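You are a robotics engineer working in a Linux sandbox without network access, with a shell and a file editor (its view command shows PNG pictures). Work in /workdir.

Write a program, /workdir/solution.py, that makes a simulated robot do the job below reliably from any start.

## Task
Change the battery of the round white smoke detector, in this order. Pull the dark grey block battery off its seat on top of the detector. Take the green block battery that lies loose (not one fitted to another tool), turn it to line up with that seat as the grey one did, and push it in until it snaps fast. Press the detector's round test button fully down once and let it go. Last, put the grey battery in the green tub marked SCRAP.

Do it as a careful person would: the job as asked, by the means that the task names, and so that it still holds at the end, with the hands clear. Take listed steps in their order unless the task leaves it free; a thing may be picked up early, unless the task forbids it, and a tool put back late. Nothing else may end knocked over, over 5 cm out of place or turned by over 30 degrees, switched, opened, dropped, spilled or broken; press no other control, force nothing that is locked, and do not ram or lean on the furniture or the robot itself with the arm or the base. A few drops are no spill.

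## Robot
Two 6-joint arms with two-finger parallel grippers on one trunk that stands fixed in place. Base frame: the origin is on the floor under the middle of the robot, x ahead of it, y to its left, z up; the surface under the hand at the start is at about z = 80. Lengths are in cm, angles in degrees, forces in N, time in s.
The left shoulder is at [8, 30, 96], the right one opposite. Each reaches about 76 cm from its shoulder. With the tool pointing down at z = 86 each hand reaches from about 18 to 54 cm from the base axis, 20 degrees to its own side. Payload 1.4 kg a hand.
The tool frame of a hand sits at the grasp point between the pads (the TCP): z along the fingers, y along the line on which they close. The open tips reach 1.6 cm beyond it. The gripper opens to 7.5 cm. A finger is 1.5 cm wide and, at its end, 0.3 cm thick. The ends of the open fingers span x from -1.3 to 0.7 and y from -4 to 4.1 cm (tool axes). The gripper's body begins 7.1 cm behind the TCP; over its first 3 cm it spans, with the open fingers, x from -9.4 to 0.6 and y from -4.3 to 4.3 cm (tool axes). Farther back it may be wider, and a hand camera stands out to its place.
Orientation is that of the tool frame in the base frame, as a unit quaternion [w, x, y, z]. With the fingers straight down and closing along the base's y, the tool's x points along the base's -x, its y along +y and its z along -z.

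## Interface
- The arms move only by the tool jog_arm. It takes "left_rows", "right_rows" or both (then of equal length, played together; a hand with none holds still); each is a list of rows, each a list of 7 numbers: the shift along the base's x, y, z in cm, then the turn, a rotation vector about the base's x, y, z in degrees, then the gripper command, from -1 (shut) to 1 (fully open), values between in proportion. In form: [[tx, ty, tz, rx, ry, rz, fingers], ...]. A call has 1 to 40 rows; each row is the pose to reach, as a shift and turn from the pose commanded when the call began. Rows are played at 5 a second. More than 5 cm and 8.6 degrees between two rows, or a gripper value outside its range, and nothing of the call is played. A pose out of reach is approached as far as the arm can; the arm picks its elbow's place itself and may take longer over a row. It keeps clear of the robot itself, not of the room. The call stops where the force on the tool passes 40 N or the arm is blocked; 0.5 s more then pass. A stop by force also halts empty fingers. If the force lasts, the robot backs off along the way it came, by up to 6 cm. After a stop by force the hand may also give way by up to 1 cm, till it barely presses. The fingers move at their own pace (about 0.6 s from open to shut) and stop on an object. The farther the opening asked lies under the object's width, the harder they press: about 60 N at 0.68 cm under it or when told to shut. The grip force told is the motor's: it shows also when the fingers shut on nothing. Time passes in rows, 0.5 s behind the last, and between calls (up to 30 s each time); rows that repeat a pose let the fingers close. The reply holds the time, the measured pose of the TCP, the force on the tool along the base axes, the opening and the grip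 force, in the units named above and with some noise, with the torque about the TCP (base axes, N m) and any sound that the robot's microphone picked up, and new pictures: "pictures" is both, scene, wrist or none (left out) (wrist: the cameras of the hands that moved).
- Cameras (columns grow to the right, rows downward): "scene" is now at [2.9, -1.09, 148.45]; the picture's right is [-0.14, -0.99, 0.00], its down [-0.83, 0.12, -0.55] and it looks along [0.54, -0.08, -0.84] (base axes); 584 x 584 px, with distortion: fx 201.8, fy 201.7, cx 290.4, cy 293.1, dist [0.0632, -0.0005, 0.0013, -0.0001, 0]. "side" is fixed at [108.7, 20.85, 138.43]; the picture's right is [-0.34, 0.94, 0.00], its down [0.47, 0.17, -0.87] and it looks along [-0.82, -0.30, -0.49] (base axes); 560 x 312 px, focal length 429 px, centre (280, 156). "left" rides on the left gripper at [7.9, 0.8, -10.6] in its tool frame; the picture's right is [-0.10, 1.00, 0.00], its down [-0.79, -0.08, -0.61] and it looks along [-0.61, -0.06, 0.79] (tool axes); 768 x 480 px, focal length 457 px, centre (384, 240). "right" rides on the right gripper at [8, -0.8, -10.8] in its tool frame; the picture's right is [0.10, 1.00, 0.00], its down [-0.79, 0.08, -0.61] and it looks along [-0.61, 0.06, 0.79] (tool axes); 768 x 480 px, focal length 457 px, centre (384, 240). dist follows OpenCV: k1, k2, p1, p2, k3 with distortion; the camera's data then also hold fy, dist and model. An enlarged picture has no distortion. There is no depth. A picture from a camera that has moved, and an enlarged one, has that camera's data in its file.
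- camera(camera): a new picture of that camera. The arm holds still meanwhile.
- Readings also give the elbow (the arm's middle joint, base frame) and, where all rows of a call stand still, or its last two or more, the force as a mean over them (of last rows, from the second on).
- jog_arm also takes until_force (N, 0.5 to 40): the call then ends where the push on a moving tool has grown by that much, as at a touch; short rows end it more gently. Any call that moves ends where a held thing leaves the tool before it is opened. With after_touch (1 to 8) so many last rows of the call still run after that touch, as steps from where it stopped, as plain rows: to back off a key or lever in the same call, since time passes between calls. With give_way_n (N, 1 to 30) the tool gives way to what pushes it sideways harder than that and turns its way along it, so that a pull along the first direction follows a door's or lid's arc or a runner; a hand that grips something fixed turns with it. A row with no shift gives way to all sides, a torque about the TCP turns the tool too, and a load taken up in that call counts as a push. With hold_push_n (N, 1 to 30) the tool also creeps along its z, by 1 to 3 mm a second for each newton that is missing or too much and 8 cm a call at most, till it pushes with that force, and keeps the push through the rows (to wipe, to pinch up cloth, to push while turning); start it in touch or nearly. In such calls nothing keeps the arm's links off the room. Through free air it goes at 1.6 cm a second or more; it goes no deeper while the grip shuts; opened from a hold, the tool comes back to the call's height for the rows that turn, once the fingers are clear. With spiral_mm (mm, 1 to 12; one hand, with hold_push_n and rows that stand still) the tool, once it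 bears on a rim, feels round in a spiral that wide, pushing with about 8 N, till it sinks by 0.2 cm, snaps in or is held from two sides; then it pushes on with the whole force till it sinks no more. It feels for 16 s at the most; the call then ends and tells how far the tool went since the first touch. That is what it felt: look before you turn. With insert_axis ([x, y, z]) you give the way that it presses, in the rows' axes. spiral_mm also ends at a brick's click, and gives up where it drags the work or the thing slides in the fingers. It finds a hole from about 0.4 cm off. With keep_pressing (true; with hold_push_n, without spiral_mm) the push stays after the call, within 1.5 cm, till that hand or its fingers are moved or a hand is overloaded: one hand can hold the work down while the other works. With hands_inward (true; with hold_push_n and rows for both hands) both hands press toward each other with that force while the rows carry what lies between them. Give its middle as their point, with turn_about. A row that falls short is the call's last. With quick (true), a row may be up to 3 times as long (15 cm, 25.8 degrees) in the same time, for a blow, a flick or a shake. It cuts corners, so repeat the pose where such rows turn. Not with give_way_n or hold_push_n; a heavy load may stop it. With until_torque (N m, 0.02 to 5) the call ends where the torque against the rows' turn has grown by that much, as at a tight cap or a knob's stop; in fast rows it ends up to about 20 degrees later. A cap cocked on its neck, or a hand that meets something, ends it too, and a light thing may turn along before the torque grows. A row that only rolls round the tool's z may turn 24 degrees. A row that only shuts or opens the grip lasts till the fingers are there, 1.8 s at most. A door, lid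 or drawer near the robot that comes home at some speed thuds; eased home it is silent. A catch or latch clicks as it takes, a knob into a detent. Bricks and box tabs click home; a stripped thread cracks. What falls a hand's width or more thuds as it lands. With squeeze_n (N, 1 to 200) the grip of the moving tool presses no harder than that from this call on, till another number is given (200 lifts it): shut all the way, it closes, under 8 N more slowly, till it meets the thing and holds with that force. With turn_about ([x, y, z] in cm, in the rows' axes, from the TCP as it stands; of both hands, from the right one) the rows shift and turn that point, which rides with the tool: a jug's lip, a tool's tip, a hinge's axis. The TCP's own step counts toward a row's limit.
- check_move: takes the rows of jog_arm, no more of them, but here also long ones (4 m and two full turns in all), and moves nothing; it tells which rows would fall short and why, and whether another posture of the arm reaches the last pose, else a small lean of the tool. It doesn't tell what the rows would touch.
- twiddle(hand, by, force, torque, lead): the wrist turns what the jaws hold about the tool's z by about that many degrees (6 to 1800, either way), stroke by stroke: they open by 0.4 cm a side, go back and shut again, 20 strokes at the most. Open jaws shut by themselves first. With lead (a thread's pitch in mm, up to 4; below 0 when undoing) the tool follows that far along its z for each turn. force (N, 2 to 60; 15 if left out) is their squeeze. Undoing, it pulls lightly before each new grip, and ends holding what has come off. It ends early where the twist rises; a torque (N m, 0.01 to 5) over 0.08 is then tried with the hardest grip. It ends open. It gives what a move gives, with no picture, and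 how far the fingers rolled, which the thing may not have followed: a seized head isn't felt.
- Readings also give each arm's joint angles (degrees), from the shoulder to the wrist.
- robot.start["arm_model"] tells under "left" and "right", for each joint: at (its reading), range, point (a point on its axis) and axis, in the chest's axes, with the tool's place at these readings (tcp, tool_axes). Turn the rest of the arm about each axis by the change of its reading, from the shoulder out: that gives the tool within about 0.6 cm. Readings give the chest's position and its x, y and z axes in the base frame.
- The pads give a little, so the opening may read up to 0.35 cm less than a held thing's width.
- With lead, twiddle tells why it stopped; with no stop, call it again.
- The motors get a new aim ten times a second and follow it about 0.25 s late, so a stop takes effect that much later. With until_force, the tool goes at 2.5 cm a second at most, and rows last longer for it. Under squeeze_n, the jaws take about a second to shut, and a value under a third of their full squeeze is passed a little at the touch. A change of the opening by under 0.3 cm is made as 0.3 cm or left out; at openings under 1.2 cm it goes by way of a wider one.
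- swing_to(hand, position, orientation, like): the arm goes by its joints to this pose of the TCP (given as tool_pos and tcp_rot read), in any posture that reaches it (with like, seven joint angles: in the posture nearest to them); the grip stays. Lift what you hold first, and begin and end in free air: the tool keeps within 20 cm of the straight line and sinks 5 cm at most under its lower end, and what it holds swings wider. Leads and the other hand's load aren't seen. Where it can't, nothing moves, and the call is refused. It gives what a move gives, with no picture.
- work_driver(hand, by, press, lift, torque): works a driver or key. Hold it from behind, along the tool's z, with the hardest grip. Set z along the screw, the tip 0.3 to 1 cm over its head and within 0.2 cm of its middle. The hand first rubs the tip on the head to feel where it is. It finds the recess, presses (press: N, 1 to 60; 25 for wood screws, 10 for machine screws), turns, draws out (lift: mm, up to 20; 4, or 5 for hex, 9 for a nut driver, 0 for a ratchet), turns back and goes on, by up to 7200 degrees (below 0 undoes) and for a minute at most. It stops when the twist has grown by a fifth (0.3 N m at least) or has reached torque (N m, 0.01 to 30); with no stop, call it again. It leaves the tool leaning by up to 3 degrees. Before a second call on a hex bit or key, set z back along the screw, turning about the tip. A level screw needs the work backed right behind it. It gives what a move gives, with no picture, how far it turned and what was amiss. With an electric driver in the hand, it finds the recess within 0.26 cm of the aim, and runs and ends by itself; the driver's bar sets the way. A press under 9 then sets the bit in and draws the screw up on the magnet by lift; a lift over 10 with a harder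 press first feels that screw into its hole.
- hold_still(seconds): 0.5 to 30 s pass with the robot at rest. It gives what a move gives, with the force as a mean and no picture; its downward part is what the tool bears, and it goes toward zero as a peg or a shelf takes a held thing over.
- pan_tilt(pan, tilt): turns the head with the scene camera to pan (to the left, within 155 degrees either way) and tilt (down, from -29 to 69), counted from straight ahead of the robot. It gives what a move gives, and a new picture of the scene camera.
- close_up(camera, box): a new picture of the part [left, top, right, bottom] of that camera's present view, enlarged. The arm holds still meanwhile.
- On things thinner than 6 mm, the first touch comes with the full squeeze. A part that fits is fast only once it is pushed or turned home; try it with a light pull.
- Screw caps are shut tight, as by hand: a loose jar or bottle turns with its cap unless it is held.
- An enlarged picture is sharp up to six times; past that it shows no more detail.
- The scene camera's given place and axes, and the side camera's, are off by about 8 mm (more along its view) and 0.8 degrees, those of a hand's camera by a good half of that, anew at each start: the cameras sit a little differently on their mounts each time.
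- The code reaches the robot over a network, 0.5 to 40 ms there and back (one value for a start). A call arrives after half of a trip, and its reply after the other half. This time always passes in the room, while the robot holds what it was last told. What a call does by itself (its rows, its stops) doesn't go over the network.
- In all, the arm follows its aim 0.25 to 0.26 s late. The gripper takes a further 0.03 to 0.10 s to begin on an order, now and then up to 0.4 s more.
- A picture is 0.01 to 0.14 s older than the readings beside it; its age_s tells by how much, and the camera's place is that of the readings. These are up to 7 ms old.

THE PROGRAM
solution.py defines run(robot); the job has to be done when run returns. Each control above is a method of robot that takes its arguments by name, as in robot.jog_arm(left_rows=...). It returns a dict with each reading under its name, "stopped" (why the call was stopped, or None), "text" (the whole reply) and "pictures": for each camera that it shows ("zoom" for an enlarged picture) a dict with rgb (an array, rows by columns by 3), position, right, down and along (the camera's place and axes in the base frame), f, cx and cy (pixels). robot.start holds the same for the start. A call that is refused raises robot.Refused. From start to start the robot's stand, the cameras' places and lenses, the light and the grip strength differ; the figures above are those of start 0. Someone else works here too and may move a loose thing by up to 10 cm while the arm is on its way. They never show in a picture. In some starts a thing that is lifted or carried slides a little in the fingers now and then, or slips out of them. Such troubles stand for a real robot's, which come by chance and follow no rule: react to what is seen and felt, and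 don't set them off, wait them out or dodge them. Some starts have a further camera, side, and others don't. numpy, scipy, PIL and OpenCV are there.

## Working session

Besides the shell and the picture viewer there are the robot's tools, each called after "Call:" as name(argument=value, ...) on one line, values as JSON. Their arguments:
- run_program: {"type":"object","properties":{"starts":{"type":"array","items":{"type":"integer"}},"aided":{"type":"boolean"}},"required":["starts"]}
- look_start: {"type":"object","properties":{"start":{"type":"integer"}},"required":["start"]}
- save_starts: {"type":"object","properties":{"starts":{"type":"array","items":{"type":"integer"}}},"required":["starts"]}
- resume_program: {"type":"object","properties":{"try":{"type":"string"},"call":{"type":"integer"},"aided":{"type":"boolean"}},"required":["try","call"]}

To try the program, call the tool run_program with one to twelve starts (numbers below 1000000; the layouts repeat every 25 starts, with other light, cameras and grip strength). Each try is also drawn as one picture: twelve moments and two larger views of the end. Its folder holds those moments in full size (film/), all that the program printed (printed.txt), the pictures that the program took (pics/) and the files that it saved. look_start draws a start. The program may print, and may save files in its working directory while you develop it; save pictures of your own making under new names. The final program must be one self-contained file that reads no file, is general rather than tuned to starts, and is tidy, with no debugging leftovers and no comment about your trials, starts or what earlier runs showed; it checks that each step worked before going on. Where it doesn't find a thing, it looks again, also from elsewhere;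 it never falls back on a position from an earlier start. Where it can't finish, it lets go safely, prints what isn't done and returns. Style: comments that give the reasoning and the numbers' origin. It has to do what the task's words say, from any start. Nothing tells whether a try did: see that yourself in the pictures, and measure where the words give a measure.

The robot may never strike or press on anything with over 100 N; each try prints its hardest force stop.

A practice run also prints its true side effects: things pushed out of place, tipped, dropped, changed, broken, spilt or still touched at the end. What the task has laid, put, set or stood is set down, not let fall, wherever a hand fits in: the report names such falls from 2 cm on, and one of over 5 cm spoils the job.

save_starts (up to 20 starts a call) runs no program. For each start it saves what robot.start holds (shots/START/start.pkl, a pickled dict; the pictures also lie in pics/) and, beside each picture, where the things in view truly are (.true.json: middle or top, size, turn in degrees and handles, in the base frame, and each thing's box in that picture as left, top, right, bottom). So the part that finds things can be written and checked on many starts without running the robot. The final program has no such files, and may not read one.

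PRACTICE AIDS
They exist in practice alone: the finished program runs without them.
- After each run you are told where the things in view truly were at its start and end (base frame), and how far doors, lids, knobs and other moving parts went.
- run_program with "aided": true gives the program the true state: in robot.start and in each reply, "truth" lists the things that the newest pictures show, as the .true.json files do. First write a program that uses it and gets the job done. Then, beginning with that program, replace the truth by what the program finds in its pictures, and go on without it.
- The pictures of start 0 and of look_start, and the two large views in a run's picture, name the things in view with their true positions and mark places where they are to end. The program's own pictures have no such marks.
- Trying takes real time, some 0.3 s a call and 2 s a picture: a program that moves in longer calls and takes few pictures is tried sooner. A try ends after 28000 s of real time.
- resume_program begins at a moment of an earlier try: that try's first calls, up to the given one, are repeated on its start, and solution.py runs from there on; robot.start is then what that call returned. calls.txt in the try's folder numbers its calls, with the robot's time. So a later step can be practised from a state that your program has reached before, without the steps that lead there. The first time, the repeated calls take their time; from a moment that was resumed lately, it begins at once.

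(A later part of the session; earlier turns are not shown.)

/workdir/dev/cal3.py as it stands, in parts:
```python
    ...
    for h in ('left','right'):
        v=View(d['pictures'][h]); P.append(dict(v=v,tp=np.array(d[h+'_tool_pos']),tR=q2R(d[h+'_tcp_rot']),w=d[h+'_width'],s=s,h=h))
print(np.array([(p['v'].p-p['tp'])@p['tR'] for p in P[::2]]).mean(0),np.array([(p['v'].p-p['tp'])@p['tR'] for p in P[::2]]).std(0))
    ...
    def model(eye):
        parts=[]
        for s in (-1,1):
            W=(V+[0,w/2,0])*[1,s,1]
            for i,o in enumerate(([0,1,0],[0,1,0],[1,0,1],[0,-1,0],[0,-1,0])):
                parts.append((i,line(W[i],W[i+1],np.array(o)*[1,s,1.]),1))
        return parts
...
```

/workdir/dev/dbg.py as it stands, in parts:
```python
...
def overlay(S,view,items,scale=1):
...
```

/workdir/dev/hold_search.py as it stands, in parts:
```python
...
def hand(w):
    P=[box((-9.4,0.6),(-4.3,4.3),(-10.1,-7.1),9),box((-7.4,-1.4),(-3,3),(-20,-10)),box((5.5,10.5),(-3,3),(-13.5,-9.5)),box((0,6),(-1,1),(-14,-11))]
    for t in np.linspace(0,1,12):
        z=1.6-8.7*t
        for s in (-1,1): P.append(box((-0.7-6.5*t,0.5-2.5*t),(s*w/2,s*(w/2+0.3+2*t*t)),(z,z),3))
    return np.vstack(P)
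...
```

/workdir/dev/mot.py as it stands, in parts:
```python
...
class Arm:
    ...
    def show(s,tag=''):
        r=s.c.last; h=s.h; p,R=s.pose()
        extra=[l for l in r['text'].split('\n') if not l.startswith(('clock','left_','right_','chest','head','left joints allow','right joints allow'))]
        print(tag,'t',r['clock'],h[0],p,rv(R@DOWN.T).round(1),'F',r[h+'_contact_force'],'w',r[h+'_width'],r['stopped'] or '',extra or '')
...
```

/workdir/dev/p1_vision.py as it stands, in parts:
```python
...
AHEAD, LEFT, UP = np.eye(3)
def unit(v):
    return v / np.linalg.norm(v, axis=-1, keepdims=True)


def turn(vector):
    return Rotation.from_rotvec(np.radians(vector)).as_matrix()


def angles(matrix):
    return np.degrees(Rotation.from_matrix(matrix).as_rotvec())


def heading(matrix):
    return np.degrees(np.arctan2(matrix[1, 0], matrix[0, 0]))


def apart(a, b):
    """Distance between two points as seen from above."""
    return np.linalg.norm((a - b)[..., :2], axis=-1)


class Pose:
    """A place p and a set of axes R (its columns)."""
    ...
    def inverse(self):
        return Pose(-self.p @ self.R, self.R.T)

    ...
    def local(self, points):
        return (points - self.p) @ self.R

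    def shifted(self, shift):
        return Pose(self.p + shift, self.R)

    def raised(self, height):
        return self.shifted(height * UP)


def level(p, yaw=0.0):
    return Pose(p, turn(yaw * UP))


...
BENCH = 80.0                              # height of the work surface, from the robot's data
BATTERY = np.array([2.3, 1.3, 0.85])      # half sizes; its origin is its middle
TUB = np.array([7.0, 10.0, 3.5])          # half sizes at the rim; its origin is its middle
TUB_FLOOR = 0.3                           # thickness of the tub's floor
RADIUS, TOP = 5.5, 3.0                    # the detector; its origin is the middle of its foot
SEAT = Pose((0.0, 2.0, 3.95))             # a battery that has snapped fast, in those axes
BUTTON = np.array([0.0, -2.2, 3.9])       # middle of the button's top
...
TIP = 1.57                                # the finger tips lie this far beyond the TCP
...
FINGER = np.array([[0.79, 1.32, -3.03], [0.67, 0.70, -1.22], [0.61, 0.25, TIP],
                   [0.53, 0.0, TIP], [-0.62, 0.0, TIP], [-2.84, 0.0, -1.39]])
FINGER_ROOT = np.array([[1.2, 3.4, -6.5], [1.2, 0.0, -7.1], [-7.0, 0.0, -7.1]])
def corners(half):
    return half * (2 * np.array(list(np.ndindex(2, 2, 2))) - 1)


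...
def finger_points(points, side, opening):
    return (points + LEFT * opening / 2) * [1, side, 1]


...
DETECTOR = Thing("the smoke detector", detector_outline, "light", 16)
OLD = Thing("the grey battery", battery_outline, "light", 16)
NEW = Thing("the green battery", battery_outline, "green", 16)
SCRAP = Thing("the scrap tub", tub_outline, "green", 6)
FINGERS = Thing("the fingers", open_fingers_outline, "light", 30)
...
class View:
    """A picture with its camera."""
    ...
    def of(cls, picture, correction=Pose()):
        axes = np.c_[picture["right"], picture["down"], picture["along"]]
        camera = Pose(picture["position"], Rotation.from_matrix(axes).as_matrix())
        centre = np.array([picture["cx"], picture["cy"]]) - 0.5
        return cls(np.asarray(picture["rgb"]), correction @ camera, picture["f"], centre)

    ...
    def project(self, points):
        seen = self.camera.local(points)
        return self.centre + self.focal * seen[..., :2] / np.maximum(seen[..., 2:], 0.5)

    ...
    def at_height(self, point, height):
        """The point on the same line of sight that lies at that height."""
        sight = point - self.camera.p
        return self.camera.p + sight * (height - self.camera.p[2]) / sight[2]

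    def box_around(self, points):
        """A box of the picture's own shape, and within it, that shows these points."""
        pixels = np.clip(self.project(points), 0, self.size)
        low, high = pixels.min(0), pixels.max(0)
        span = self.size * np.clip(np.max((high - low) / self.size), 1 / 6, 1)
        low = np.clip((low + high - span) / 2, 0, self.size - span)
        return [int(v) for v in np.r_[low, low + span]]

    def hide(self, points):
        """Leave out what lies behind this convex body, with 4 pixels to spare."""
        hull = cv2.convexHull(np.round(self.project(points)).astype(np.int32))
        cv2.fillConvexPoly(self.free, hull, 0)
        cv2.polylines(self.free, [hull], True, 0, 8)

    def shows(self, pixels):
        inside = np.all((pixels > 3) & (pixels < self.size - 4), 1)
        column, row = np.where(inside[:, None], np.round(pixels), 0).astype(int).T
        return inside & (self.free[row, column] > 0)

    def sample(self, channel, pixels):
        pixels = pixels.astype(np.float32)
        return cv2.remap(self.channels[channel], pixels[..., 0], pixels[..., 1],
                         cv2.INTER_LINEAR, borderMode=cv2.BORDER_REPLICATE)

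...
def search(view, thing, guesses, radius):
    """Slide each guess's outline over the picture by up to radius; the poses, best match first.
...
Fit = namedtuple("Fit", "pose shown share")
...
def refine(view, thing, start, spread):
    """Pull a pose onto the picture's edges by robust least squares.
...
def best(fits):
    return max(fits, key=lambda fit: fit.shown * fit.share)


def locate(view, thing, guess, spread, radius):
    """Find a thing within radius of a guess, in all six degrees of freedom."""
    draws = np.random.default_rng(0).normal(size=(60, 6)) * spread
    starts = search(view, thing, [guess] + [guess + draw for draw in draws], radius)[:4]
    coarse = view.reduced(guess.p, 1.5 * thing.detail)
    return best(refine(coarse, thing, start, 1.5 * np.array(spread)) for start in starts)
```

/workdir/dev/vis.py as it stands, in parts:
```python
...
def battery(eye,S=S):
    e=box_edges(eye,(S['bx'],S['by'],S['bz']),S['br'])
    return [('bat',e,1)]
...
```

View /workdir/view/m.png

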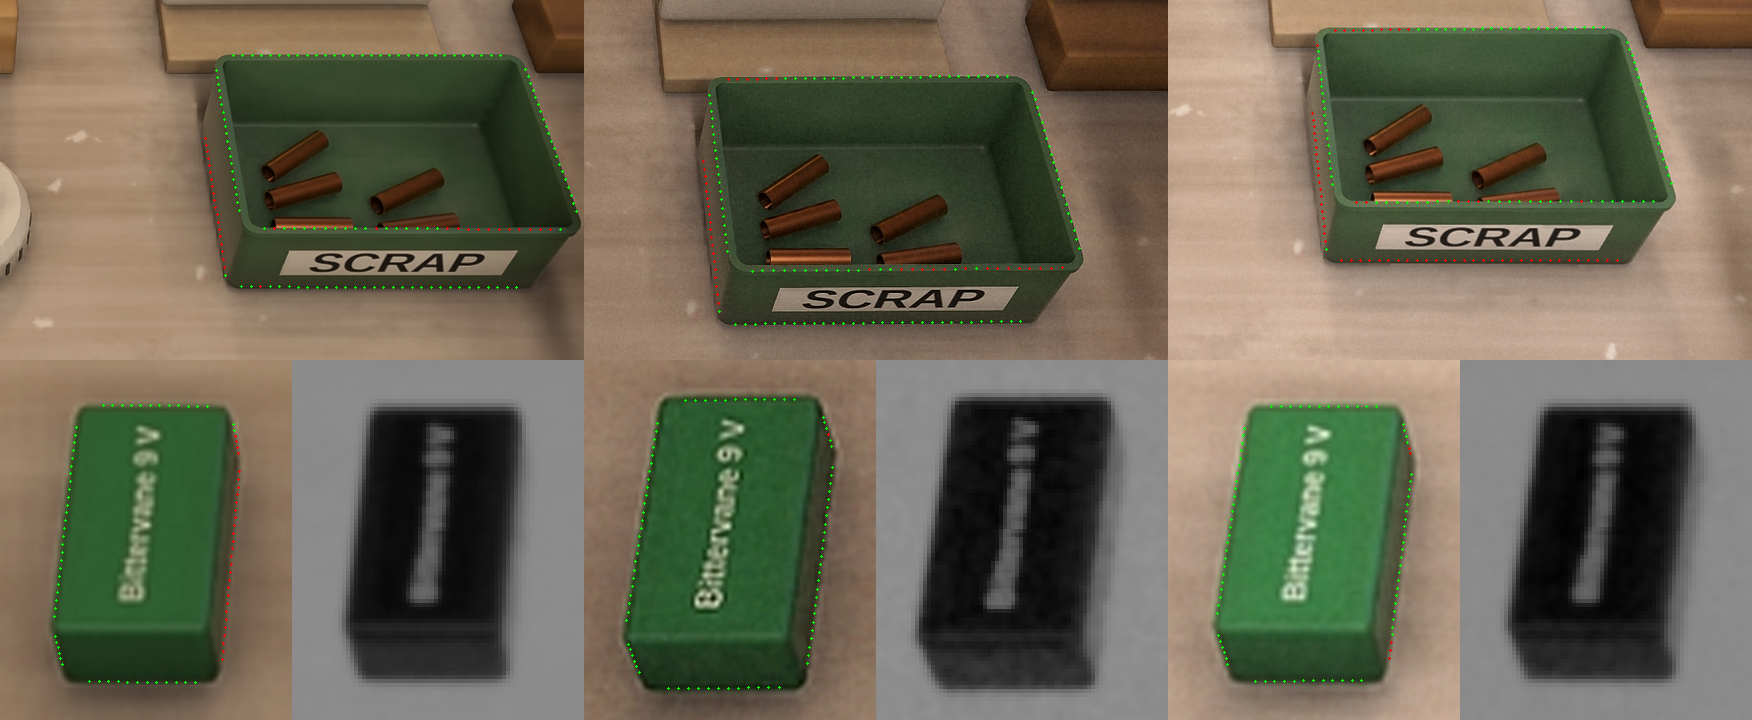

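```bash
cd /workdir/dev; cat > p2_arm.py <<'E'


# ---------------------------------------------------------------------------------------- arms

STIFFNESS = np.array([80, 80, 80, 10, 10, 10.0])         # N m a radian, from pushing on the bench
STICKING = np.array([0.25, 0.85, 0.6, 0.4, 0.4, 0.3])    # degrees of lag before a joint gives way
DOWN = np.diag([-1.0, 1.0, -1.0])                        # fingers down, closing along y
OPEN = 7.5


class Setback(Exception):
    """A step went wrong; the scene has to be looked at anew before it is tried again."""


class Link:
    """The robot, with its newest readings and what it has heard."""

    def __init__(self, robot):
        self.robot, self.readings, self.sounds = robot, robot.start, []

    def call(self, control, **arguments):
        try:
            reply = getattr(self.robot, control)(**arguments)
        except self.robot.Refused as refusal:
            raise Setback(f"{control} was refused: {refusal}") from None
        if "left_tool_pos" in reply:
            self.readings = reply
        self.sounds += re.findall(r"heard: (.*)", reply.get("text", ""))
        return reply

    def heard(self, sound):
        return any(sound in entry for entry in self.sounds)


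class Chain:
    """An arm's joints, after robot.start["arm_model"]."""

    def __init__(self, model, chest):
        used = np.any(model["axis"], axis=1)
        self.axes, self.points, self.home, self.range = (
            np.array(model[key], float)[used] for key in ("axis", "point", "at", "range"))
        self.range[2, 0] += 8                  # a nearly straight elbow makes small moves jerky
        self.chest = chest
        self.tool = Pose(model["tcp"], turn(angles(np.transpose(model["tool_axes"]))))

    def forward(self, joints):
        """The tool's pose, and how it changes with each degree of each joint."""
        frame, axes, points = self.chest, [], []
        turns = turn(unit(self.axes) * (joints - self.home)[:, None])
        for axis, point, matrix in zip(self.axes, self.points, turns):
            axes.append(frame.R @ axis)
            points.append(frame.points(point))
            frame = frame @ Pose(point - matrix @ point, matrix)
        tool = frame @ self.tool
        return tool, np.c_[np.radians(np.cross(axes, tool.p - points)), axes].T

    def solve(self, pose):
        """Joint angles for a pose, whatever their limits; None if the arm is too short."""
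        joints = self.home.copy()
        for _ in range(30):
            tool, effect = self.forward(joints)
            miss = pose - tool
            if np.abs(miss).max() < 1e-3:
                return joints
            step = np.linalg.lstsq(effect, miss, rcond=None)[0]
            joints += step * min(1, 20 / np.abs(step).max())
        return None

    def wind_up(self, joints, push):
        """How far beyond these angles to aim for a downward push at the finger tips.

        The joints are springs of unequal strength, so aiming straight down would skid.
        """
        tool, effect = self.forward(joints)
        force = -push * UP
        load = np.r_[np.degrees(force) / 100, np.cross(TIP / 100 * tool.R[:, 2], force)]
        return np.degrees(effect.T @ load / STIFFNESS)


class Arm:
    """One arm. Its poses are in the head camera's frame, which the readings are corrected to."""

    def __init__(self, link, name):
        self.link, self.name = link, name
        start = link.readings
        chest = Pose(start["chest position"], np.transpose(start["chest axes"]))
        self.chain = Chain(start["arm_model"][name], chest)
        self.aim = self.reading()              # the pose last commanded: rows count from it
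        self.opening = OPEN
        self.held, self.grasp = None, None     # a thing in the fingers, and its pose in the tool
        self.offset, self.twist = np.zeros(3), np.eye(3)       # from the readings to the truth
        self.aligned = False
        self.mount = Fit(Pose(), 0.0, 0.0)     # where the hand's camera sees its own tool
        self.look()

    def reading(self):
        w, x, y, z = self.link.readings[self.name + "_tcp_rot"]
        return Pose(self.link.readings[self.name + "_tool_pos"],
                    Rotation.from_quat([x, y, z, w]).as_matrix())

    def pose(self):
        reading = self.reading()
        return Pose(reading.p + self.offset, self.twist @ reading.R)

    def as_read(self, pose):
        return Pose(pose.p - self.offset, self.twist.T @ pose.R)

    def width(self):
        return self.link.readings[self.name + "_width"]

    def margin(self, pose, push=0.0):
        """Degrees that the joints have to spare at this pose, also while pushing down."""
        joints = self.chain.solve(self.as_read(pose))
        if joints is None:
            return -np.inf
        both = np.array([joints, joints + self.chain.wind_up(joints, push)])
        return min((both - self.chain.range[:, 0]).min(), (self.chain.range[:, 1] - both).min())

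    # Moving

    def command(self, aim, pace=2.5, rest=1):
        """Jog straight to an aim at so many cm a row, and repeat the last row to come to rest."""
        step = aim - self.aim
        count = int(max(np.linalg.norm(step[:3]) / pace, np.linalg.norm(step[3:]) / 6)) + 1
        count = min(count, 40 - rest)
        shares = np.minimum(np.arange(1, count + rest + 1) / count, 1)
        rows = [[*map(float, step * share), 2 * self.opening / OPEN - 1] for share in shares]
        stopped = self.link.call("jog_arm", **{self.name + "_rows": rows})["stopped"]
        self.aim = self.reading() if stopped else aim
        if self.held and self.width() < 1.2:                   # a battery is 1.7 at its thinnest
            thing, self.held = self.held, None
            raise Setback(f"{thing.name} slipped out of the {self.name} hand")
        if stopped:
            raise Setback(f"the {self.name} arm stopped: {stopped}")

    def fingers(self, opening):
        self.opening = opening
        self.command(self.aim, rest=3)

    def go(self, pose, pace=2.5):
        """Move to a pose, aiming past it by the lag that friction and sag will leave.

        The present lag is kept, except that a joint which has to turn back is first relieved
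        of it. Only 0.4 of its sticking is added, as more makes it overshoot.
        """
        target, now = self.as_read(pose), self.reading()
        joints = self.chain.solve(target)
        if joints is None:
            raise Setback(f"the {self.name} arm does not reach that far")
        effect = self.chain.forward(joints)[1]
        way, lag = np.linalg.solve(effect, np.c_[target - now, self.aim - now]).T
        lag = np.clip(lag, -2.2 * STICKING, 2.2 * STICKING)
        due = np.clip(way / (0.25 * STICKING), -1, 1)
        lag += due * np.maximum(0.4 * STICKING - np.sign(way) * lag, 0)
        self.command(target + effect @ lag, pace)

    def settle(self, pose, within=0.1, pace=1.0):
        """Correct until the tool is this near sideways, and twice that in height."""
        for _ in range(6):
            self.go(pose, pace)
            miss = pose - self.pose()
            if (np.linalg.norm(miss[:2]) < within and abs(miss[2]) < 2 * within
                    and np.linalg.norm(miss[3:]) < 8 * within):
                return
        if np.linalg.norm(miss[:3]) > 0.8:
            raise Setback(f"the {self.name} hand does not get to its place")

    def touch_down(self, pose):
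        """Lower the tool till it rests on something near this pose, with 2 to 3 N.

        The force reading is mostly friction at that level; but the arm gives about 3 mm a
        newton, so a touch shows plainly as a tool that no longer follows its aim.
        """
        self.settle(pose.raised(0.6), 0.15)
        self.go(pose, 0.5)
        heights = [self.reading().p[2]]
        while len(heights) < 3 or heights[-3] - heights[-1] > 0.2:
            if self.pose().p[2] < pose.p[2] - 1.5:
                raise Setback(f"the {self.name} hand finds nothing to rest on")
            self.command(self.aim.raised(-0.35))
            heights.append(self.reading().p[2])

    def push(self, anchor, force, pace=1.0):
        """Push down (or pull up, below 0) with so many newtons, from a reading at rest."""
        joints = self.chain.solve(anchor)
        if joints is None:
            raise Setback(f"the {self.name} arm is stretched too far")
        wound = joints + self.chain.wind_up(joints, force)
        self.command(anchor + (self.chain.forward(wound)[0] - self.chain.forward(joints)[0]), pace)

    # Seeing

    def look(self, around=None):
        """A view from the hand's camera: the whole one, or a close-up of these points."""
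        if around is None:
            picture = self.link.call("camera", camera=self.name)["pictures"][self.name]
            self.whole = View.of(picture, self.reading().inverse())
            if self.width() > OPEN - 0.05 and self.mount.share < 0.95:
                self.find_own_fingers()
        else:
            box = self.whole.box_around(self.mount.pose.points(self.pose().local(around)))
            picture = self.link.call("close_up", camera=self.name, box=box)["pictures"]["zoom"]
        return View.of(picture, self.pose() @ (self.reading() @ self.mount.pose).inverse())

    def find_own_fingers(self):
        """The camera sits up to 1 cm off its given place; the open fingers show how."""
        sight = unit(self.whole.camera.p)
        guesses = [Pose(depth * sight) for depth in np.arange(-1.6, 1.7, 0.4)]
        fits = [refine(self.whole, FINGERS, start, (1, 1, 1, 0.4, 0.4, 0.4))
                for start in search(self.whole, FINGERS, guesses, 1.6)[:2]]
        self.mount = best([self.mount, *fits])

    def hide_hand(self, view):
        tool = self.pose()
        for side in (-1, 1):
            for part in (FINGER[1:], np.r_[FINGER[[0, 1, 5]], FINGER_ROOT]):
                view.hide(tool.points(finger_points(part, side, self.width())))
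        if self.held:
            view.hide((tool @ self.grasp).points(corners(BATTERY)))

    def align(self, seen, known):
        """Correct the readings so that the detector, as seen, stands level where it is known."""
        in_tool = self.pose().inverse() @ seen
        self.twist = known.R @ seen.R.T @ self.twist
        self.offset = self.offset + known.p - (self.pose() @ in_tool).p
        self.aligned = True
E
cat > p3_job.py <<'E'


# ----------------------------------------------------------------------------------------- job

PIN_FORCE = 18.0      # on the detector while the battery is pulled; that comes off at about 9 N
SNAP_FORCE = 20.0     # the battery snaps in at 12 to 15 N
BUTTON_FORCE = 10.0
NARROW = 4.0          # opening round a battery: 7 mm of play, and clear of the button beside it
GOOD = 0.5            # share of an outline that counts as found; clutter reaches about 0.3
ROUGH = (1, 1, 1, 2.5, 2.5, 3)           # how far a pose may be off at a hand's first look
NEAR = (0.3, 0.3, 0.3, 1.5, 1.5, 2)      # ... and at a further look from nearly the same place
HALF_TURN = Pose(R=turn(180 * UP))
ON_SIDE = Pose(R=turn(90 * AHEAD))


def pitched(pitch):
    """Fingers down, their tips swung ahead by this angle."""
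    return turn(-pitch * LEFT) @ DOWN


def by_tip(tip, axes):
    return Pose(tip - TIP * axes[:, 2], axes)


def half_height(battery):
    return np.abs(battery.R[2]) @ BATTERY


def laid_flat(battery):
    """The same box with its axes relabelled so that z points up."""
    return max((battery @ Pose(R=turn(roll * AHEAD)) for roll in (0, 90, 180, 270)),
               key=lambda pose: pose.R[2, 2])


def grasp_on(battery, pitch, backwards=False):
    """The tool's pose round a battery: the pads on its middle, the tips 4 mm off the ground."""
    flat = laid_flat(battery)
    if backwards:
        flat = flat @ HALF_TURN
    lowest_corner = 0.6 * abs(np.sin(np.radians(pitch)))
    tip = (0.01 * pitch, 0, 0.4 + lowest_corner - (BATTERY[2] if is_flat(battery) else BATTERY[1]))
    return flat @ by_tip(np.array(tip), pitched(pitch))


def is_flat(battery):
    return abs(battery.R[2, 2]) > abs(battery.R[2, 1])


def roomiest(options, margin):
    """The first option that leaves the joints 5 degrees to spare, else the roomiest."""
    margins = []
    for option in options:
        margins.append(margin(option))
        if margins[-1] >= 5:
            break
    if max(margins) < -1:
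        raise Setback("no posture of the arm reaches there")
    return options[int(np.argmax(margins))]


class Job:
    def __init__(self, robot):
        self.link = Link(robot)
        self.left, self.right = Arm(self.link, "left"), Arm(self.link, "right")
        self.where = {}                        # the newest pose of each thing
        self.head = None                       # the head camera's whole view, for choosing boxes
        self.front = None                      # the bench surely reaches this far toward the robot
        self.fitted = self.pressed = False

    def seat(self):
        return self.where[DETECTOR] @ SEAT

    def on_seat(self, thing):
        return np.linalg.norm(self.where[thing].p - self.seat().p) < 0.8

    def in_tub(self, point):
        return bool(np.all(np.abs(self.where[SCRAP].local(point)[:2]) < TUB[:2]))

    # Looking with the head camera

    def head_view(self, points):
        reply = self.link.call("close_up", camera="scene", box=self.head.box_around(points))
        return View.of(reply["pictures"]["zoom"])

    def stances(self, thing):
        """The ways in which a thing may rest, as poses over the origin of the ground."""
        if thing is DETECTOR:                  # its slots repeat every 15 degrees
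            return [level((0, 0, 0), yaw) for yaw in range(-6, 7, 3)]
        if thing is SCRAP:
            return [level(TUB * UP, yaw) for yaw in range(-90, 90, 6)]
        return [level(height * UP, yaw) @ side for yaw in range(-90, 90, 10)
                for height, side in ((BATTERY[2], Pose()), (BATTERY[1], ON_SIDE))]

    def grounded(self, view, thing, pose):
        """Slide a pose along the line of sight till it rests on the detector or the bench."""
        rest = level((0, 0, 0), heading(pose.R))
        if thing in (OLD, NEW):
            rest = rest if is_flat(pose) else rest @ ON_SIDE
            height = half_height(rest)
            on_top = view.at_height(pose.p, BENCH + TOP + height)
            if apart(on_top, self.where[DETECTOR].p) < RADIUS - 0.7:
                return rest.shifted(on_top)
        else:
            height = TUB[2] if thing is SCRAP else 0.0
        return rest.shifted(view.at_height(pose.p, BENCH + height))

    def fit_from_above(self, view, thing, point):
        """The best fit of a thing near a point, in whichever way it may rest."""
        def fits(guesses, radius):
            guesses = [self.grounded(view, thing, guess) for guess in guesses]
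            reduced = view.reduced(point, 1.5 * thing.detail)
            return [refine(reduced, thing, self.grounded(view, thing, pose), (1, 1, 0.3, 1, 1, 5))
                    for pose in search(view, thing, guesses, radius)[:4]]

        fit = best(fits([Pose(point, stance.R) for stance in self.stances(thing)], 2.5))
        if thing is DETECTOR:
            fit = best(fits([fit.pose + np.r_[0, 0, 0, yaw * UP] for yaw in range(0, 360, 15)], 0.3))
        return fit._replace(pose=self.grounded(view, thing, fit.pose))

    def has_colour(self, view, thing, pose):
        """Whether the top of a battery is green, or dark and not green, as it should be."""
        if thing not in (OLD, NEW):
            return True
        pixels = view.project(pose.points(corners(0.6 * BATTERY)))[None]
        green = -np.median(view.sample("green", pixels))
        if thing is NEW:
            return green > 0.25 and not self.in_tub(pose.p)
        around = view.project(pose.points(corners(BATTERY + 1.2)))[None]
        darker = np.median(view.sample("light", around)) - np.median(view.sample("light", pixels))
        return -0.12 < green < 0.15 and (darker > 0.2 or self.in_tub(pose.p))

    def find(self, thing, wide):
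        """Seek a thing all over the reachable bench, and check the likeliest places closely."""
        places = [(x, y, BENCH) for x in (38, 49, 60) for y in range(-44, 45, 11)]
        guesses = [stance.shifted(place) for place in places for stance in self.stances(thing)]
        likely = [self.where[thing].p] if thing in self.where else []
        if thing is OLD:
            likely.append(self.seat().p)
        tried = []
        for point in self.candidates(likely, wide, thing, guesses):
            if any(apart(point, other) < 2 for other in tried):
                continue
            tried.append(point)
            view = self.head_view(point + corners(np.array([11.0, 15.0, 1.0])))
            fit = self.fit_from_above(view, thing, point)
            if fit.share > 0.6 and self.has_colour(view, thing, fit.pose):
                self.where[thing] = fit.pose
                return True
            if len(tried) > 5:
                break
        return False

    def candidates(self, likely, wide, thing, guesses):
        yield from likely
        view = wide()
        for pose in search(view, thing, guesses, 7):
            pose = self.grounded(view, thing, pose)
            if self.has_colour(view, thing, pose):
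                yield pose.p

    def survey(self, *things):
        """Take the hands out of the way and find these things anew."""
        def wide():
            return self.head_view(np.array([48, 0, BENCH]) + corners(np.array([18.0, 46.0, 1.0])))

        for arm in (self.left, self.right):
            self.retire(arm)
        missing = list(things)
        # Turning the head carries its camera a little to the side, too.
        for pan, tilt, aside in ((0, 55, 0), (25, 50, 8), (-25, 60, -5)):
            if aside:
                for arm in (self.left, self.right):
                    self.retire(arm, aside)
            if self.head is None or aside:
                reply = self.link.call("pan_tilt", pan=pan, tilt=tilt)
                self.head = View.of(reply["pictures"]["scene"])
            while missing and self.find(missing[0], wide):
                missing.pop(0)
            if not missing:
                return
        self.head = None
        raise Setback(f"{missing[0].name} is not to be seen")

    # Looking with a hand's camera

    def see_detector(self, arm, view):
        """Find the detector; as it stands level, that also shows how the hand truly leans."""
        known = self.where[DETECTOR]
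        arm.hide_hand(view)
        for thing in (OLD, NEW):
            if thing is not arm.held and apart(self.where[thing].p, known.p) < RADIUS:
                view.hide(self.where[thing].points(corners(BATTERY + 0.2)))
        fit = locate(view, DETECTOR, known, ROUGH, 3.5)
        if fit.share < GOOD:
            raise Setback("the detector is not where it was")
        seen = refine(view, DETECTOR, fit.pose, ROUGH).pose
        if arm.aligned:                        # from then on it may have been nudged
            known = level((*seen.p[:2], BENCH), heading(seen.R))
        arm.align(seen, known)
        self.where[DETECTOR] = known

    def see_battery(self, arm, thing, spread, radius):
        view = arm.look()
        fit = locate(view, thing, self.where[thing], spread, radius)
        if fit.share < GOOD or not self.has_colour(view, thing, fit.pose):
            raise Setback(f"{thing.name} is not where it was")
        self.where[thing] = refine(view, thing, fit.pose, spread).pose

    def see_grasp(self, arm):
        """Measure how the battery sits in the fingers now; it may have slid."""
        guess = arm.pose() @ arm.grasp
        view = arm.look(guess.points(corners(BATTERY + 0.9)))
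        fit = locate(view, arm.held, guess, (0.3, 0.2, 0.3, 2, 5, 2), 1.2)
        if fit.share >= GOOD:
            arm.grasp = arm.pose().inverse() @ refine(view, arm.held, fit.pose, ROUGH).pose
        return fit.share >= GOOD

    # Moves

    def travel(self, arm, pose, height=BENCH + 11):
        """Up, across and down; the usual height keeps the finger tips 2 cm over the tub."""
        now = arm.pose()
        if now.p[2] < height - 1.5:
            arm.go(now.raised(height - now.p[2]))
        if pose.p[2] < height - 1.5:
            arm.go(pose.raised(height - pose.p[2]), 4)
        arm.go(pose, 3)

    def retire(self, arm, aside=0):
        """Park a hand high and outside, where it hides nothing of the bench from the head."""
        side = 1 if arm is self.left else -1
        park = level((33, side * (40 + aside), BENCH + 20), 10 * side) @ Pose(R=pitched(10))
        if np.linalg.norm(park.p - arm.pose().p) > 3:
            self.travel(arm, park)

    def first_look(self, arm):
        """See the detector from behind and above, where its slots, lamp and button all show."""
        spot = self.where[DETECTOR].p + (-5, 2 if arm is self.left else -4, TOP + 6)
        yaws = (0, -15, -30) if arm is self.left else (10, 25, 40)
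        poses = [level(spot, yaw) @ Pose(R=pitched(pitch)) for yaw in yaws for pitch in (25, 35)]
        arm.opening = OPEN
        self.travel(arm, roomiest(poses, arm.margin))
        self.see_detector(arm, arm.look())

    def pick(self, arm, thing, pitch, backwards, high=True):
        """Close the fingers on a battery, looking at it again at each step of the way down."""
        def grasp():
            return grasp_on(self.where[thing], pitch, backwards)

        if high:
            arm.opening = OPEN
            self.travel(arm, grasp().raised(4.5))
            self.see_battery(arm, thing, (1, 1, 1, 2.5, 2.5, 5), 3.5)
        arm.opening = NARROW
        arm.settle(grasp().raised(2.2), 0.2, 1.5)
        self.see_battery(arm, thing, NEAR, 1.5)
        arm.settle(grasp(), 0.12)
        arm.grasp = arm.pose().inverse() @ self.where[thing]
        arm.fingers(0.0)
        due = 2 * (BATTERY[1] if is_flat(self.where[thing]) else BATTERY[2])
        if not due - 0.45 < arm.width() < due + 0.2:           # the pads give up to 0.35 cm
            raise Setback(f"the fingers did not close properly on {thing.name}")
        arm.held = thing

    def holding_at(self, arm, battery):
        """The tool's pose that has the held battery at this one."""
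        return battery @ arm.grasp.inverse()

    def release(self, arm):
        """Open the fingers where they are, and lift them clear."""
        resting = arm.pose()
        self.where[arm.held], arm.held = resting @ arm.grasp, None
        arm.command(arm.reading().raised(-0.2))        # or the hand would drop as it lets go
        arm.fingers(NARROW)
        arm.go(resting.raised(3), 1.0)

    def set_down(self, arm, battery):
        arm.touch_down(self.holding_at(arm, battery))
        self.release(arm)

    def carry(self, arm, battery, clear):
        """Bring the held battery over a pose, its underside just above the height given."""
        now = arm.pose() @ arm.grasp
        height = clear + half_height(now) + 1.0
        if now.p[2] < height - 0.3:
            arm.go(arm.pose().raised(height - now.p[2]), 1.5)
        arm.go(self.holding_at(arm, battery.raised(height - battery.p[2])))

    # Step 1: the old battery comes off

    def pin_detector(self):
        """Press the shut right fingers on the detector's top, clear of button and battery.

        They lean by 45 degrees to come in from the right, under and beside the left hand.
        """
        arm = self.right
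        self.first_look(arm)
        poses = [self.where[DETECTOR] @ by_tip(
            np.array([-3.3, -0.5, TOP + 0.2]),
            turn(45 * turn(azimuth * UP) @ -LEFT) @ turn(yaw * UP) @ DOWN)
            for azimuth, yaw in ((72, -5), (60, -5), (85, 5), (50, -15))]
        pose = roomiest(poses, lambda pose: arm.margin(pose, PIN_FORCE))
        arm.opening = 0.0
        arm.go(pose.raised(5))
        arm.go(pose.raised(2), 1.5)
        self.see_detector(arm, arm.look())
        pose = roomiest([self.where[DETECTOR] @ self.before.inverse() @ pose], arm.margin)
        arm.touch_down(pose)
        anchor = arm.reading()
        arm.push(anchor, PIN_FORCE)
        return anchor

    def pull_old(self):
        arm = self.left
        pitch, backwards = roomiest(
            [(pitch, backwards) for pitch in (25, 30, 35, 40, 15) for backwards in (False, True)],
            lambda way: arm.margin(grasp_on(self.seat(), *way)))
        pinned = self.pin_detector()
        self.first_look(arm)
        self.where[OLD] = self.seat()
        self.pick(arm, OLD, pitch, backwards, high=False)
        anchor, start = arm.reading(), arm.pose()
        self.link.sounds.clear()
        for pull in np.arange(4, 17, 2):       # by small steps, as the hand leaps when it gives
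            arm.push(anchor, -pull)
            if self.link.heard("pop") or arm.pose().p[2] > start.p[2] + 2:
                break
        else:
            raise Setback("the grey battery does not come off")
        arm.go(start.raised(2.2))
        self.right.push(pinned, 0)
        self.right.go(self.right.pose().shifted((-1, -3, 4)))
        self.retire(self.right)

    def parking_place(self, arm):
        """A free place on the bench for the held battery that both hands reach."""
        detector, held = self.where[DETECTOR].p, arm.pose() @ arm.grasp
        flat = laid_flat(held)
        level_held = level((0, 0, 0), 0) @ flat.inverse() @ held
        height = BENCH + half_height(level_held)
        options = []
        for x, y in np.ndindex(17, 25):
            point = np.array([detector[0] + x - 12, detector[1] + y - 16, height])
            to_tub = np.linalg.norm(np.maximum(np.abs(self.where[SCRAP].local(point)) - TUB, 0))
            if (apart(point, detector) > RADIUS + 4.5 and to_tub > 6.5 and point[0] > self.front
                    and (self.fitted or apart(point, self.where[NEW].p) > 9)):
                cost = apart(point, held.p) + 0.5 * max(self.front + 4 - point[0], 0) + 0.5 * (y - 16)
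                options += [(cost + 0.05 * abs(yaw), level(point, heading(flat.R) + yaw) @ level_held)
                            for yaw in (0, -15, -30, -45, 20)]
        if not options:
            raise Setback("there is no free place for the grey battery")
        options = [pose for _, pose in sorted(options, key=lambda option: option[0])]
        return roomiest(options, lambda pose: min(
            arm.margin(self.holding_at(arm, pose)),
            max(self.right.margin(grasp_on(pose, 18, backwards)) for backwards in (False, True))))

    def move_old_aside(self):
        arm = self.left
        if not arm.held:
            if not arm.aligned:
                self.first_look(arm)
            way = roomiest([(pitch, backwards) for pitch in (20, 30, 40, 10, 50)
                            for backwards in (False, True)],
                           lambda way: arm.margin(grasp_on(self.where[OLD], *way)))
            self.pick(arm, OLD, *way)
        place = self.parking_place(arm)
        self.carry(arm, place, BENCH + BUTTON[2])
        self.see_grasp(arm)
        self.set_down(arm, place)

    def take_off_old(self):
        if self.on_seat(OLD):
            self.pull_old()
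        if self.left.held or apart(self.where[OLD].p, self.where[DETECTOR].p) < RADIUS + 3:
            self.move_old_aside()

    # Step 2: the new battery goes on

    def miss(self, arm):
        """How the held battery lies against the seat, from close-ups of both."""
        if not self.see_grasp(arm):
            raise Setback("the green battery cannot be made out in the fingers")
        body = corners(np.array([RADIUS, RADIUS, TOP / 2])) + TOP / 2 * UP
        self.see_detector(arm, arm.look(self.where[DETECTOR].points(body)))
        return arm.pose() @ arm.grasp - self.seat()

    def fit_new(self):
        arm = self.left
        if self.fitted:
            return
        if not arm.aligned:
            self.first_look(arm)
        if self.where[NEW].R[:, 0] @ self.seat().R[:, 0] < 0:  # its outline is the same both ways
            self.where[NEW] = self.where[NEW] @ HALF_TURN
        way = roomiest([(pitch, backwards) for pitch in (25, 30, 35, 20, 40, 45)
                        for backwards in (False, True)],
                       lambda way: min(arm.margin(grasp_on(self.where[NEW], *way)),
                                       arm.margin(grasp_on(self.seat(), *way), SNAP_FORCE)))
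        self.pick(arm, NEW, *way)
        self.carry(arm, self.seat(), BENCH + TOP + 0.4)
        self.miss(arm)
        for attempt in range(8):
            arm.settle(self.holding_at(arm, self.seat().raised(0.6)), 0.1, 0.5)
            miss = self.miss(arm)
            if attempt and miss[2] < 0.1:      # the detector has come up with the battery
                break
            arm.settle(self.holding_at(arm, self.seat().raised(0.45)), 0.07, 0.5)
            arm.go(self.holding_at(arm, self.seat().raised(0.1)), 0.3)
            miss = self.miss(arm)
            if np.linalg.norm(miss[:2]) > 0.15 or np.linalg.norm(miss[3:]) > 2:
                continue
            anchor = arm.reading()
            self.link.sounds.clear()
            arm.push(anchor, SNAP_FORCE + attempt)
            arm.push(anchor, 1)
            if self.link.heard("snap"):
                break
        else:
            raise Setback("the green battery does not snap fast")
        self.fitted = True
        self.release(arm)

    # Step 3: the test button

    def press_button(self):
        arm = self.left
        if self.pressed:
            return

        def over_button(axes):
            # The lower edge of the leaning tips goes on the button's middle.
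            return Pose(self.where[DETECTOR].points(BUTTON) - axes @ FINGER[3], axes)

        axes = roomiest([self.where[DETECTOR].R @ turn(yaw * UP) @ pitched(pitch)
                         for yaw in (0, -20, 20, -40) for pitch in (25, 32, 40)],
                        lambda axes: arm.margin(over_button(axes), BUTTON_FORCE))
        arm.opening = 0.0
        self.travel(arm, over_button(axes).shifted((-3, 0, 3)), BENCH + 8)
        self.see_detector(arm, arm.look())
        arm.settle(over_button(axes).raised(1.5), 0.2)
        arm.settle(over_button(axes).raised(0.4), 0.1)
        arm.go(over_button(axes), 0.5)
        anchor = arm.reading()
        self.pressed = True
        arm.push(anchor, BUTTON_FORCE)
        arm.go(over_button(axes).raised(4), 1.5)

    # Step 4: the old battery goes in the tub

    def see_tub(self, arm):
        view = arm.look()
        arm.hide_hand(view)
        fit = locate(view, SCRAP, self.where[SCRAP], (1, 1, 0.5, 1.5, 1.5, 3), 4)
        if fit.share < GOOD:
            raise Setback("the tub is not where it was")
        self.where[SCRAP] = level(fit.pose.p, heading(fit.pose.R))
        return view

    def free_floor(self, view, sizes):
        """The place on the tub's floor with most room for a battery, in the tub's axes."""
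        cell = 0.2
        x, y = np.meshgrid(np.arange(-6.6, 6.7, cell), np.arange(-9.6, 9.7, cell), indexing="ij")
        # The scrap is about 1.5 cm thick, so its outline is traced at half that height.
        grid = np.dstack([x, y, np.full_like(x, TUB_FLOOR + 0.8 - TUB[2])])
        pixels = view.project(self.where[SCRAP].points(grid))
        shown = view.shows(pixels.reshape(-1, 2)).reshape(x.shape)
        free = (view.sample("green", pixels) < -0.03) & shown
        room = cv2.distanceTransform(np.pad(free, 1).astype(np.uint8), cv2.DIST_L2, 5)[1:-1, 1:-1]
        footprint = np.ones(np.round(2 * sizes / cell).astype(int) | 1, np.uint8)
        room = np.minimum(cv2.erode(room, footprint) * cell, 1.2)
        # The fingers widen upward, so they keep 5 cm from the side walls.
        room[(np.abs(y) > 5) | (np.abs(x) > 4)] = -1
        index = np.unravel_index(np.argmax(room - 0.02 * np.hypot(x, y)), room.shape)
        return np.array([x[index], y[index], TUB_FLOOR - TUB[2]])

    def scrap_old(self):
        arm, pitch = self.right, 18
        if self.in_tub(self.where[OLD].p):
            return
        self.retire(self.left)
        if not arm.aligned:
            self.first_look(arm)
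        way = roomiest([(pitch, backwards) for pitch in (18, 25, 10, 32, 40)
                        for backwards in (False, True)],
                       lambda way: arm.margin(grasp_on(self.where[OLD], *way)))
        self.pick(arm, OLD, *way)
        held = arm.pose() @ arm.grasp
        flat = laid_flat(held) @ (HALF_TURN if way[1] else Pose())
        upright = flat.inverse() @ held
        rise = half_height(upright) * UP
        self.carry(arm, self.where[SCRAP] @ upright.shifted((0.5, -1.5, 0)), BENCH + 2 * TUB[2] + 0.7)
        self.see_grasp(arm)
        view = self.see_tub(arm)
        place = self.where[SCRAP] @ upright.shifted(self.free_floor(view, np.array([2.3, 1.7])) + rise)
        arm.settle(self.holding_at(arm, place.raised(8)), 0.3, 2)
        arm.settle(self.holding_at(arm, place.raised(2.5)), 0.15, 1.5)
        self.set_down(arm, place)
        self.survey(SCRAP, OLD)
        if not self.in_tub(self.where[OLD].p):
            raise Setback("the grey battery is not in the tub")

    # The whole

    def let_go(self):
        """Set down what a hand still holds, right below it, and lift both hands clear."""
        for arm in (self.left, self.right):
            arm.command(arm.reading())
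            if arm.held:
                self.release(arm)

    def look_around(self):
        self.survey(DETECTOR, SCRAP, OLD, NEW)
        if self.front is None:
            # Things are not stood at the very edge of a bench.
            self.front = min(self.where[DETECTOR].p[0] - RADIUS, self.where[SCRAP].p[0] - TUB[0]) - 3

    def work(self):
        steps = [("pull off the grey battery", self.take_off_old),
                 ("snap in the green battery", self.fit_new),
                 ("press the test button", self.press_button),
                 ("put the grey battery in the tub", self.scrap_old)]
        surveyed, setbacks = False, 0
        while steps and setbacks < 12:
            try:
                if not surveyed:
                    self.let_go()
                    self.look_around()
                    surveyed = True
                steps[0][1]()
                print("done:", steps.pop(0)[0])
            except Setback as setback:
                print("setback:", setback)
                surveyed, setbacks = False, setbacks + 1
        for name, _ in steps:
            print("NOT DONE:", name)


def run(robot):
    Job(robot).work()
E
python3 - <<'E'
s=open('/workdir/dev/p3_job.py').read()
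a=s.index("        poses = [self.where[DETECTOR] @ by_tip("); b=s.index("        anchor = arm.reading()\n        arm.push(anchor, PIN_FORCE)")
s=s[:a]+'''        pins = [by_tip(np.array([-3.3, -0.5, TOP + 0.2]),
                       turn(45 * turn(azimuth * UP) @ -LEFT) @ turn(yaw * UP) @ DOWN)
                for azimuth, yaw in ((72, -5), (60, -5), (85, 5), (50, -15))]
        pin = roomiest(pins, lambda pin: arm.margin(self.where[DETECTOR] @ pin, PIN_FORCE))
        arm.opening = 0.0
        arm.go((self.where[DETECTOR] @ pin).raised(5))
        arm.go((self.where[DETECTOR] @ pin).raised(2), 1.5)
        self.see_detector(arm, arm.look())
        arm.touch_down(self.where[DETECTOR] @ pin)
'''+s[b:]
open('/workdir/dev/p3_job.py','w').write(s)
E
cat > build.sh <<'E'
cd /workdir/dev; cat p1_vision.py p2_arm.py p3_job.py > sol.py; python3 -m py_compile sol.py
E
cat > wrap.py <<'E'
"""dev wrapper: logs to log.txt, saves overlays"""
import sys, time, traceback, pickle, os; sys.path.insert(0,'/workdir/dev')
import numpy as np, cv2, sol as S, dbg
np.set_printoptions(precision=2,suppress=True,linewidth=220)
LOG=None; N=[0]; J=[None]; T={}; CALLS=[0]
def log(*a): print(*a,file=LOG,flush=True)
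def hook(cls,name,after=None,before=None):
    f=getattr(cls,name)
    def g(*a,**k):
        if before: before(*a,**k)
        r=f(*a,**k)
        if after: after(r,*a,**k)
        return r
    setattr(cls,name,g)
def clock(): return f"[{CALLS[0]} t{J[0].link.readings['clock'] if J[0] and hasattr(J[0],'link') else 0:.0f}]"
def on_call(r,self,control,**k):
    CALLS[0]+=1
    for t in r.get('truth',[]) or []: T[t['name']]=t
    for l in r.get('text','').split('\n'):
        if l.startswith('heard'): log(clock(),l)
    if r.get('stopped'): log(clock(),'STOPPED',r['stopped'])
def tr(n):
    t=T.get(n); return f"{t['centre']} y{t['yaw']} t{t['tilt']}" if t else ''
NAMES={'the smoke detector':'smoke detector','the grey battery':'grey block battery','the green battery':'green block battery','the scrap tub':'green offcut tub'}
def save(view,thing,pose):
    N[0]+=1; cv2.imwrite(f'o{N[0]:03d}.jpg',dbg.overlay(S,view,[(thing,pose)])); return f'o{N[0]:03d}'
def ps(p): return f"{p.p} {S.angles(p.R).round(1)}"
def on_locate(r,view,thing,guess,spread,radius): log(clock(),'  locate',thing.name[4:],f'{r.share:.2f}/{r.shown:.2f}',ps(r.pose),'d',(r.pose-guess).round(1),'| true',tr(NAMES[thing.name]),save(view,thing,r.pose))
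def on_above(r,self,view,thing,point): log(clock(),'  above',thing.name[4:],f'{r.share:.2f}',ps(r.pose),'| true',tr(NAMES[thing.name]),save(view,thing,r.pose))
def on_arm(tag):
    def f(r,arm,*a,**k):
        tgt=a[0] if a and isinstance(a[0],S.Pose) else None
        e='' if tgt is None else ((arm.reading()-tgt) if tag=='push' else (arm.pose()-tgt))
        log(clock(),'  ',tag,arm.name[0],[x for x in a if np.isscalar(x)],arm.pose().p,'err',e,'F',arm.link.readings[arm.name+'_contact_force'],'w',arm.width())
    return f
def install():
    hook(S.Link,'call',on_call); hook(S,'locate',on_locate); hook(S.Job,'fit_from_above',on_above)
    for n in ('settle','touch_down','push','fingers'): hook(S.Arm,n,on_arm(n))
    hook(S.Arm,'find_own_fingers',lambda r,a: log(clock(),'  mount',a.name,f'{a.mount.share:.2f}',ps(a.mount.pose)))
    hook(S.Arm,'align',lambda r,a,*x: log(clock(),'    align',a.name,a.offset,S.angles(a.twist).round(1)))
    hook(S.Job,'miss',lambda r,*a: log(clock(),'  MISS',r))
    hook(S.Job,'__init__',before=lambda j,r: J.__setitem__(0,j))
    for n in dir(S.Job):
        if n in ('survey','pin_detector','pull_old','move_old_aside','fit_new','press_button','scrap_old','pick','carry','release','let_go','roll_over'):
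            hook(S.Job,n,before=lambda j,*a,n=n,**k: log(clock(),n,[getattr(x,'name',None) or (ps(x) if isinstance(x,S.Pose) else x) for x in a]))
    S.print=lambda *a: (print(*a),log(clock(),'>>',*a))
def run(robot):
    global LOG
    LOG=open('log.txt','w'); install(); t=time.time()
    try: S.run(robot)
    finally: log(clock(),'END real',round(time.time()-t))
E
sh build.sh; cat > ../solution.py <<'E'
import sys; sys.path.insert(0,'/workdir/dev')
from wrap import run
E
```

```text
(no output)
```

Call:
run_program(starts=[1], aided=true)

```text
start 1: the program ran to its end; ended at 489 s after 375 calls; force stops 0; side effects: old cell is still touched; picture: runs/019_start1/film.png
truly, at the start (base frame, cm): smoke detector middle [50.0, 0.0, 81.5], turned 0.0 degrees; smoke detector test button middle [50.0, -2.2, 83.4], slid to -0.0 (shut 0.0, open 0.4); grey block battery middle [50.0, 2.0, 83.9], turned 0.0 degrees; green offcut tub middle [52.0, -28.0, 83.5], turned -90.0 degrees; pipe offcut middle [49.2, -31.0, 81.1], turned -81.0 degrees; pipe offcut middle [49.2, -24.0, 81.1], turned -90.0 degrees; pipe offcut middle [52.2, -30.9, 81.1], turned -63.0 degrees; pipe offcut middle [52.2, -23.9, 81.1], turned -72.0 degrees; pipe offcut middle [55.2, -23.9, 81.1], turned -54.0 degrees; green block battery middle [50.0, 13.0, 80.8], turned 0.0 degrees; fixing batten middle [68.0, 27.0, 82.2], turned -90.0 degrees; skirting sample middle [67.5, -26.0, 85.9], turned -90.0 degrees; oak moulding middle [67.0, -49.0, 84.0], turned -90.0 degrees; stud offcut middle [68.0, 2.0, 83.1], turned -90.0 degrees; dowel joint block middle [81.0, -30.0, 82.0], turned -90.0 degrees; claw hammer middle [80.8, 21.3, 81.6], turned -90.0 degrees
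truly, at the end (base frame, cm): smoke detector middle [50.7, 0.6, 81.5], turned -3.0 degrees; smoke detector test button middle [50.6, -1.6, 83.4], slid to -0.0 (shut 0.0, open 0.4); grey block battery middle [51.2, 2.4, 86.9], turned -5.0 degrees; green offcut tub middle [52.0, -28.0, 83.5], turned -90.0 degrees; green block battery middle [50.0, 13.0, 80.8], turned 0.0 degrees; proud nail middle [68.0, 2.0, 87.3], slid to 0.0 (shut 0.0, open 1.6); stud offcut middle [68.0, 2.0, 83.1], turned -90.0 degrees; sunk screw head middle [68.0, 17.0, 84.4], turned to -0.0 degrees (shut 0.0, open 360.0); pipe offcut middle [49.2, -31.0, 81.1], turned -81.0 degrees; pipe offcut middle [52.2, -23.9, 81.1], turned -72.0 degrees; pipe offcut middle [49.2, -24.0, 81.1], turned -90.0 degrees; pipe offcut middle [55.2, -23.9, 81.1], turned -54.0 degrees; pipe offcut middle [52.2, -30.9, 81.1], turned -63.0 degrees; fixing batten middle [68.0, 27.0, 82.2], turned -90.0 degrees; dark floorboard offcut middle [80.0, -12.0, 81.1], turned -90.0 degrees; skirting sample middle [67.5, -26.0, 85.9], turned -90.0 degrees
truly, parts that move: smoke detector test button slides from 0 (shut) to 4 (open) mm: -0 at the start, -0 to -0 on the way, -0 at the end; left screw head turns from 0 (shut) to 360 (open) degrees: -0 at the start, -0 to -0 on the way, -0 at the end; middle screw head turns from 0 (shut) to 360 (open) degrees: -0 at the start, -0 to -0 on the way, -0 at the end; sunk screw head turns from 0 (shut) to 360 (open) degrees: -0 at the start, -0 to -0 on the way, -0 at the end; middle screw slides from 0 (shut) to 22 (open) mm: -0 at the start, -0 to -0 on the way, -0 at the end; fluted dowel slides from 0 (shut) to 25 (open) mm: 0 at the start, 0 to 0 on the way, 0 at the end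; proud nail slides from 0 (shut) to 16 (open) mm: 0 at the start, 0 to 0 on the way, 0 at the end; left screw slides from 0 (shut) to 22 (open) mm: -0 at the start, -0 to -0 on the way, -0 at the end
setback: the left arm does not reach that far
setback: the grey battery is not where it was
setback: the grey battery is not where it was
setback: the grey battery is not where it was
setback: the left arm does not reach that far
setback: the grey battery is not where it was
setback: the grey battery is not where it was
setback: the grey battery is not where it was
setback: the left arm does not reach that far
setback: the grey battery is not where it was
setback: the grey battery is not where it was
setback: the left arm does not reach that far
NOT DONE: pull off the grey battery
NOT DONE: snap in the green battery
NOT DONE: press the test button
NOT DONE: put the grey battery in the tub
```

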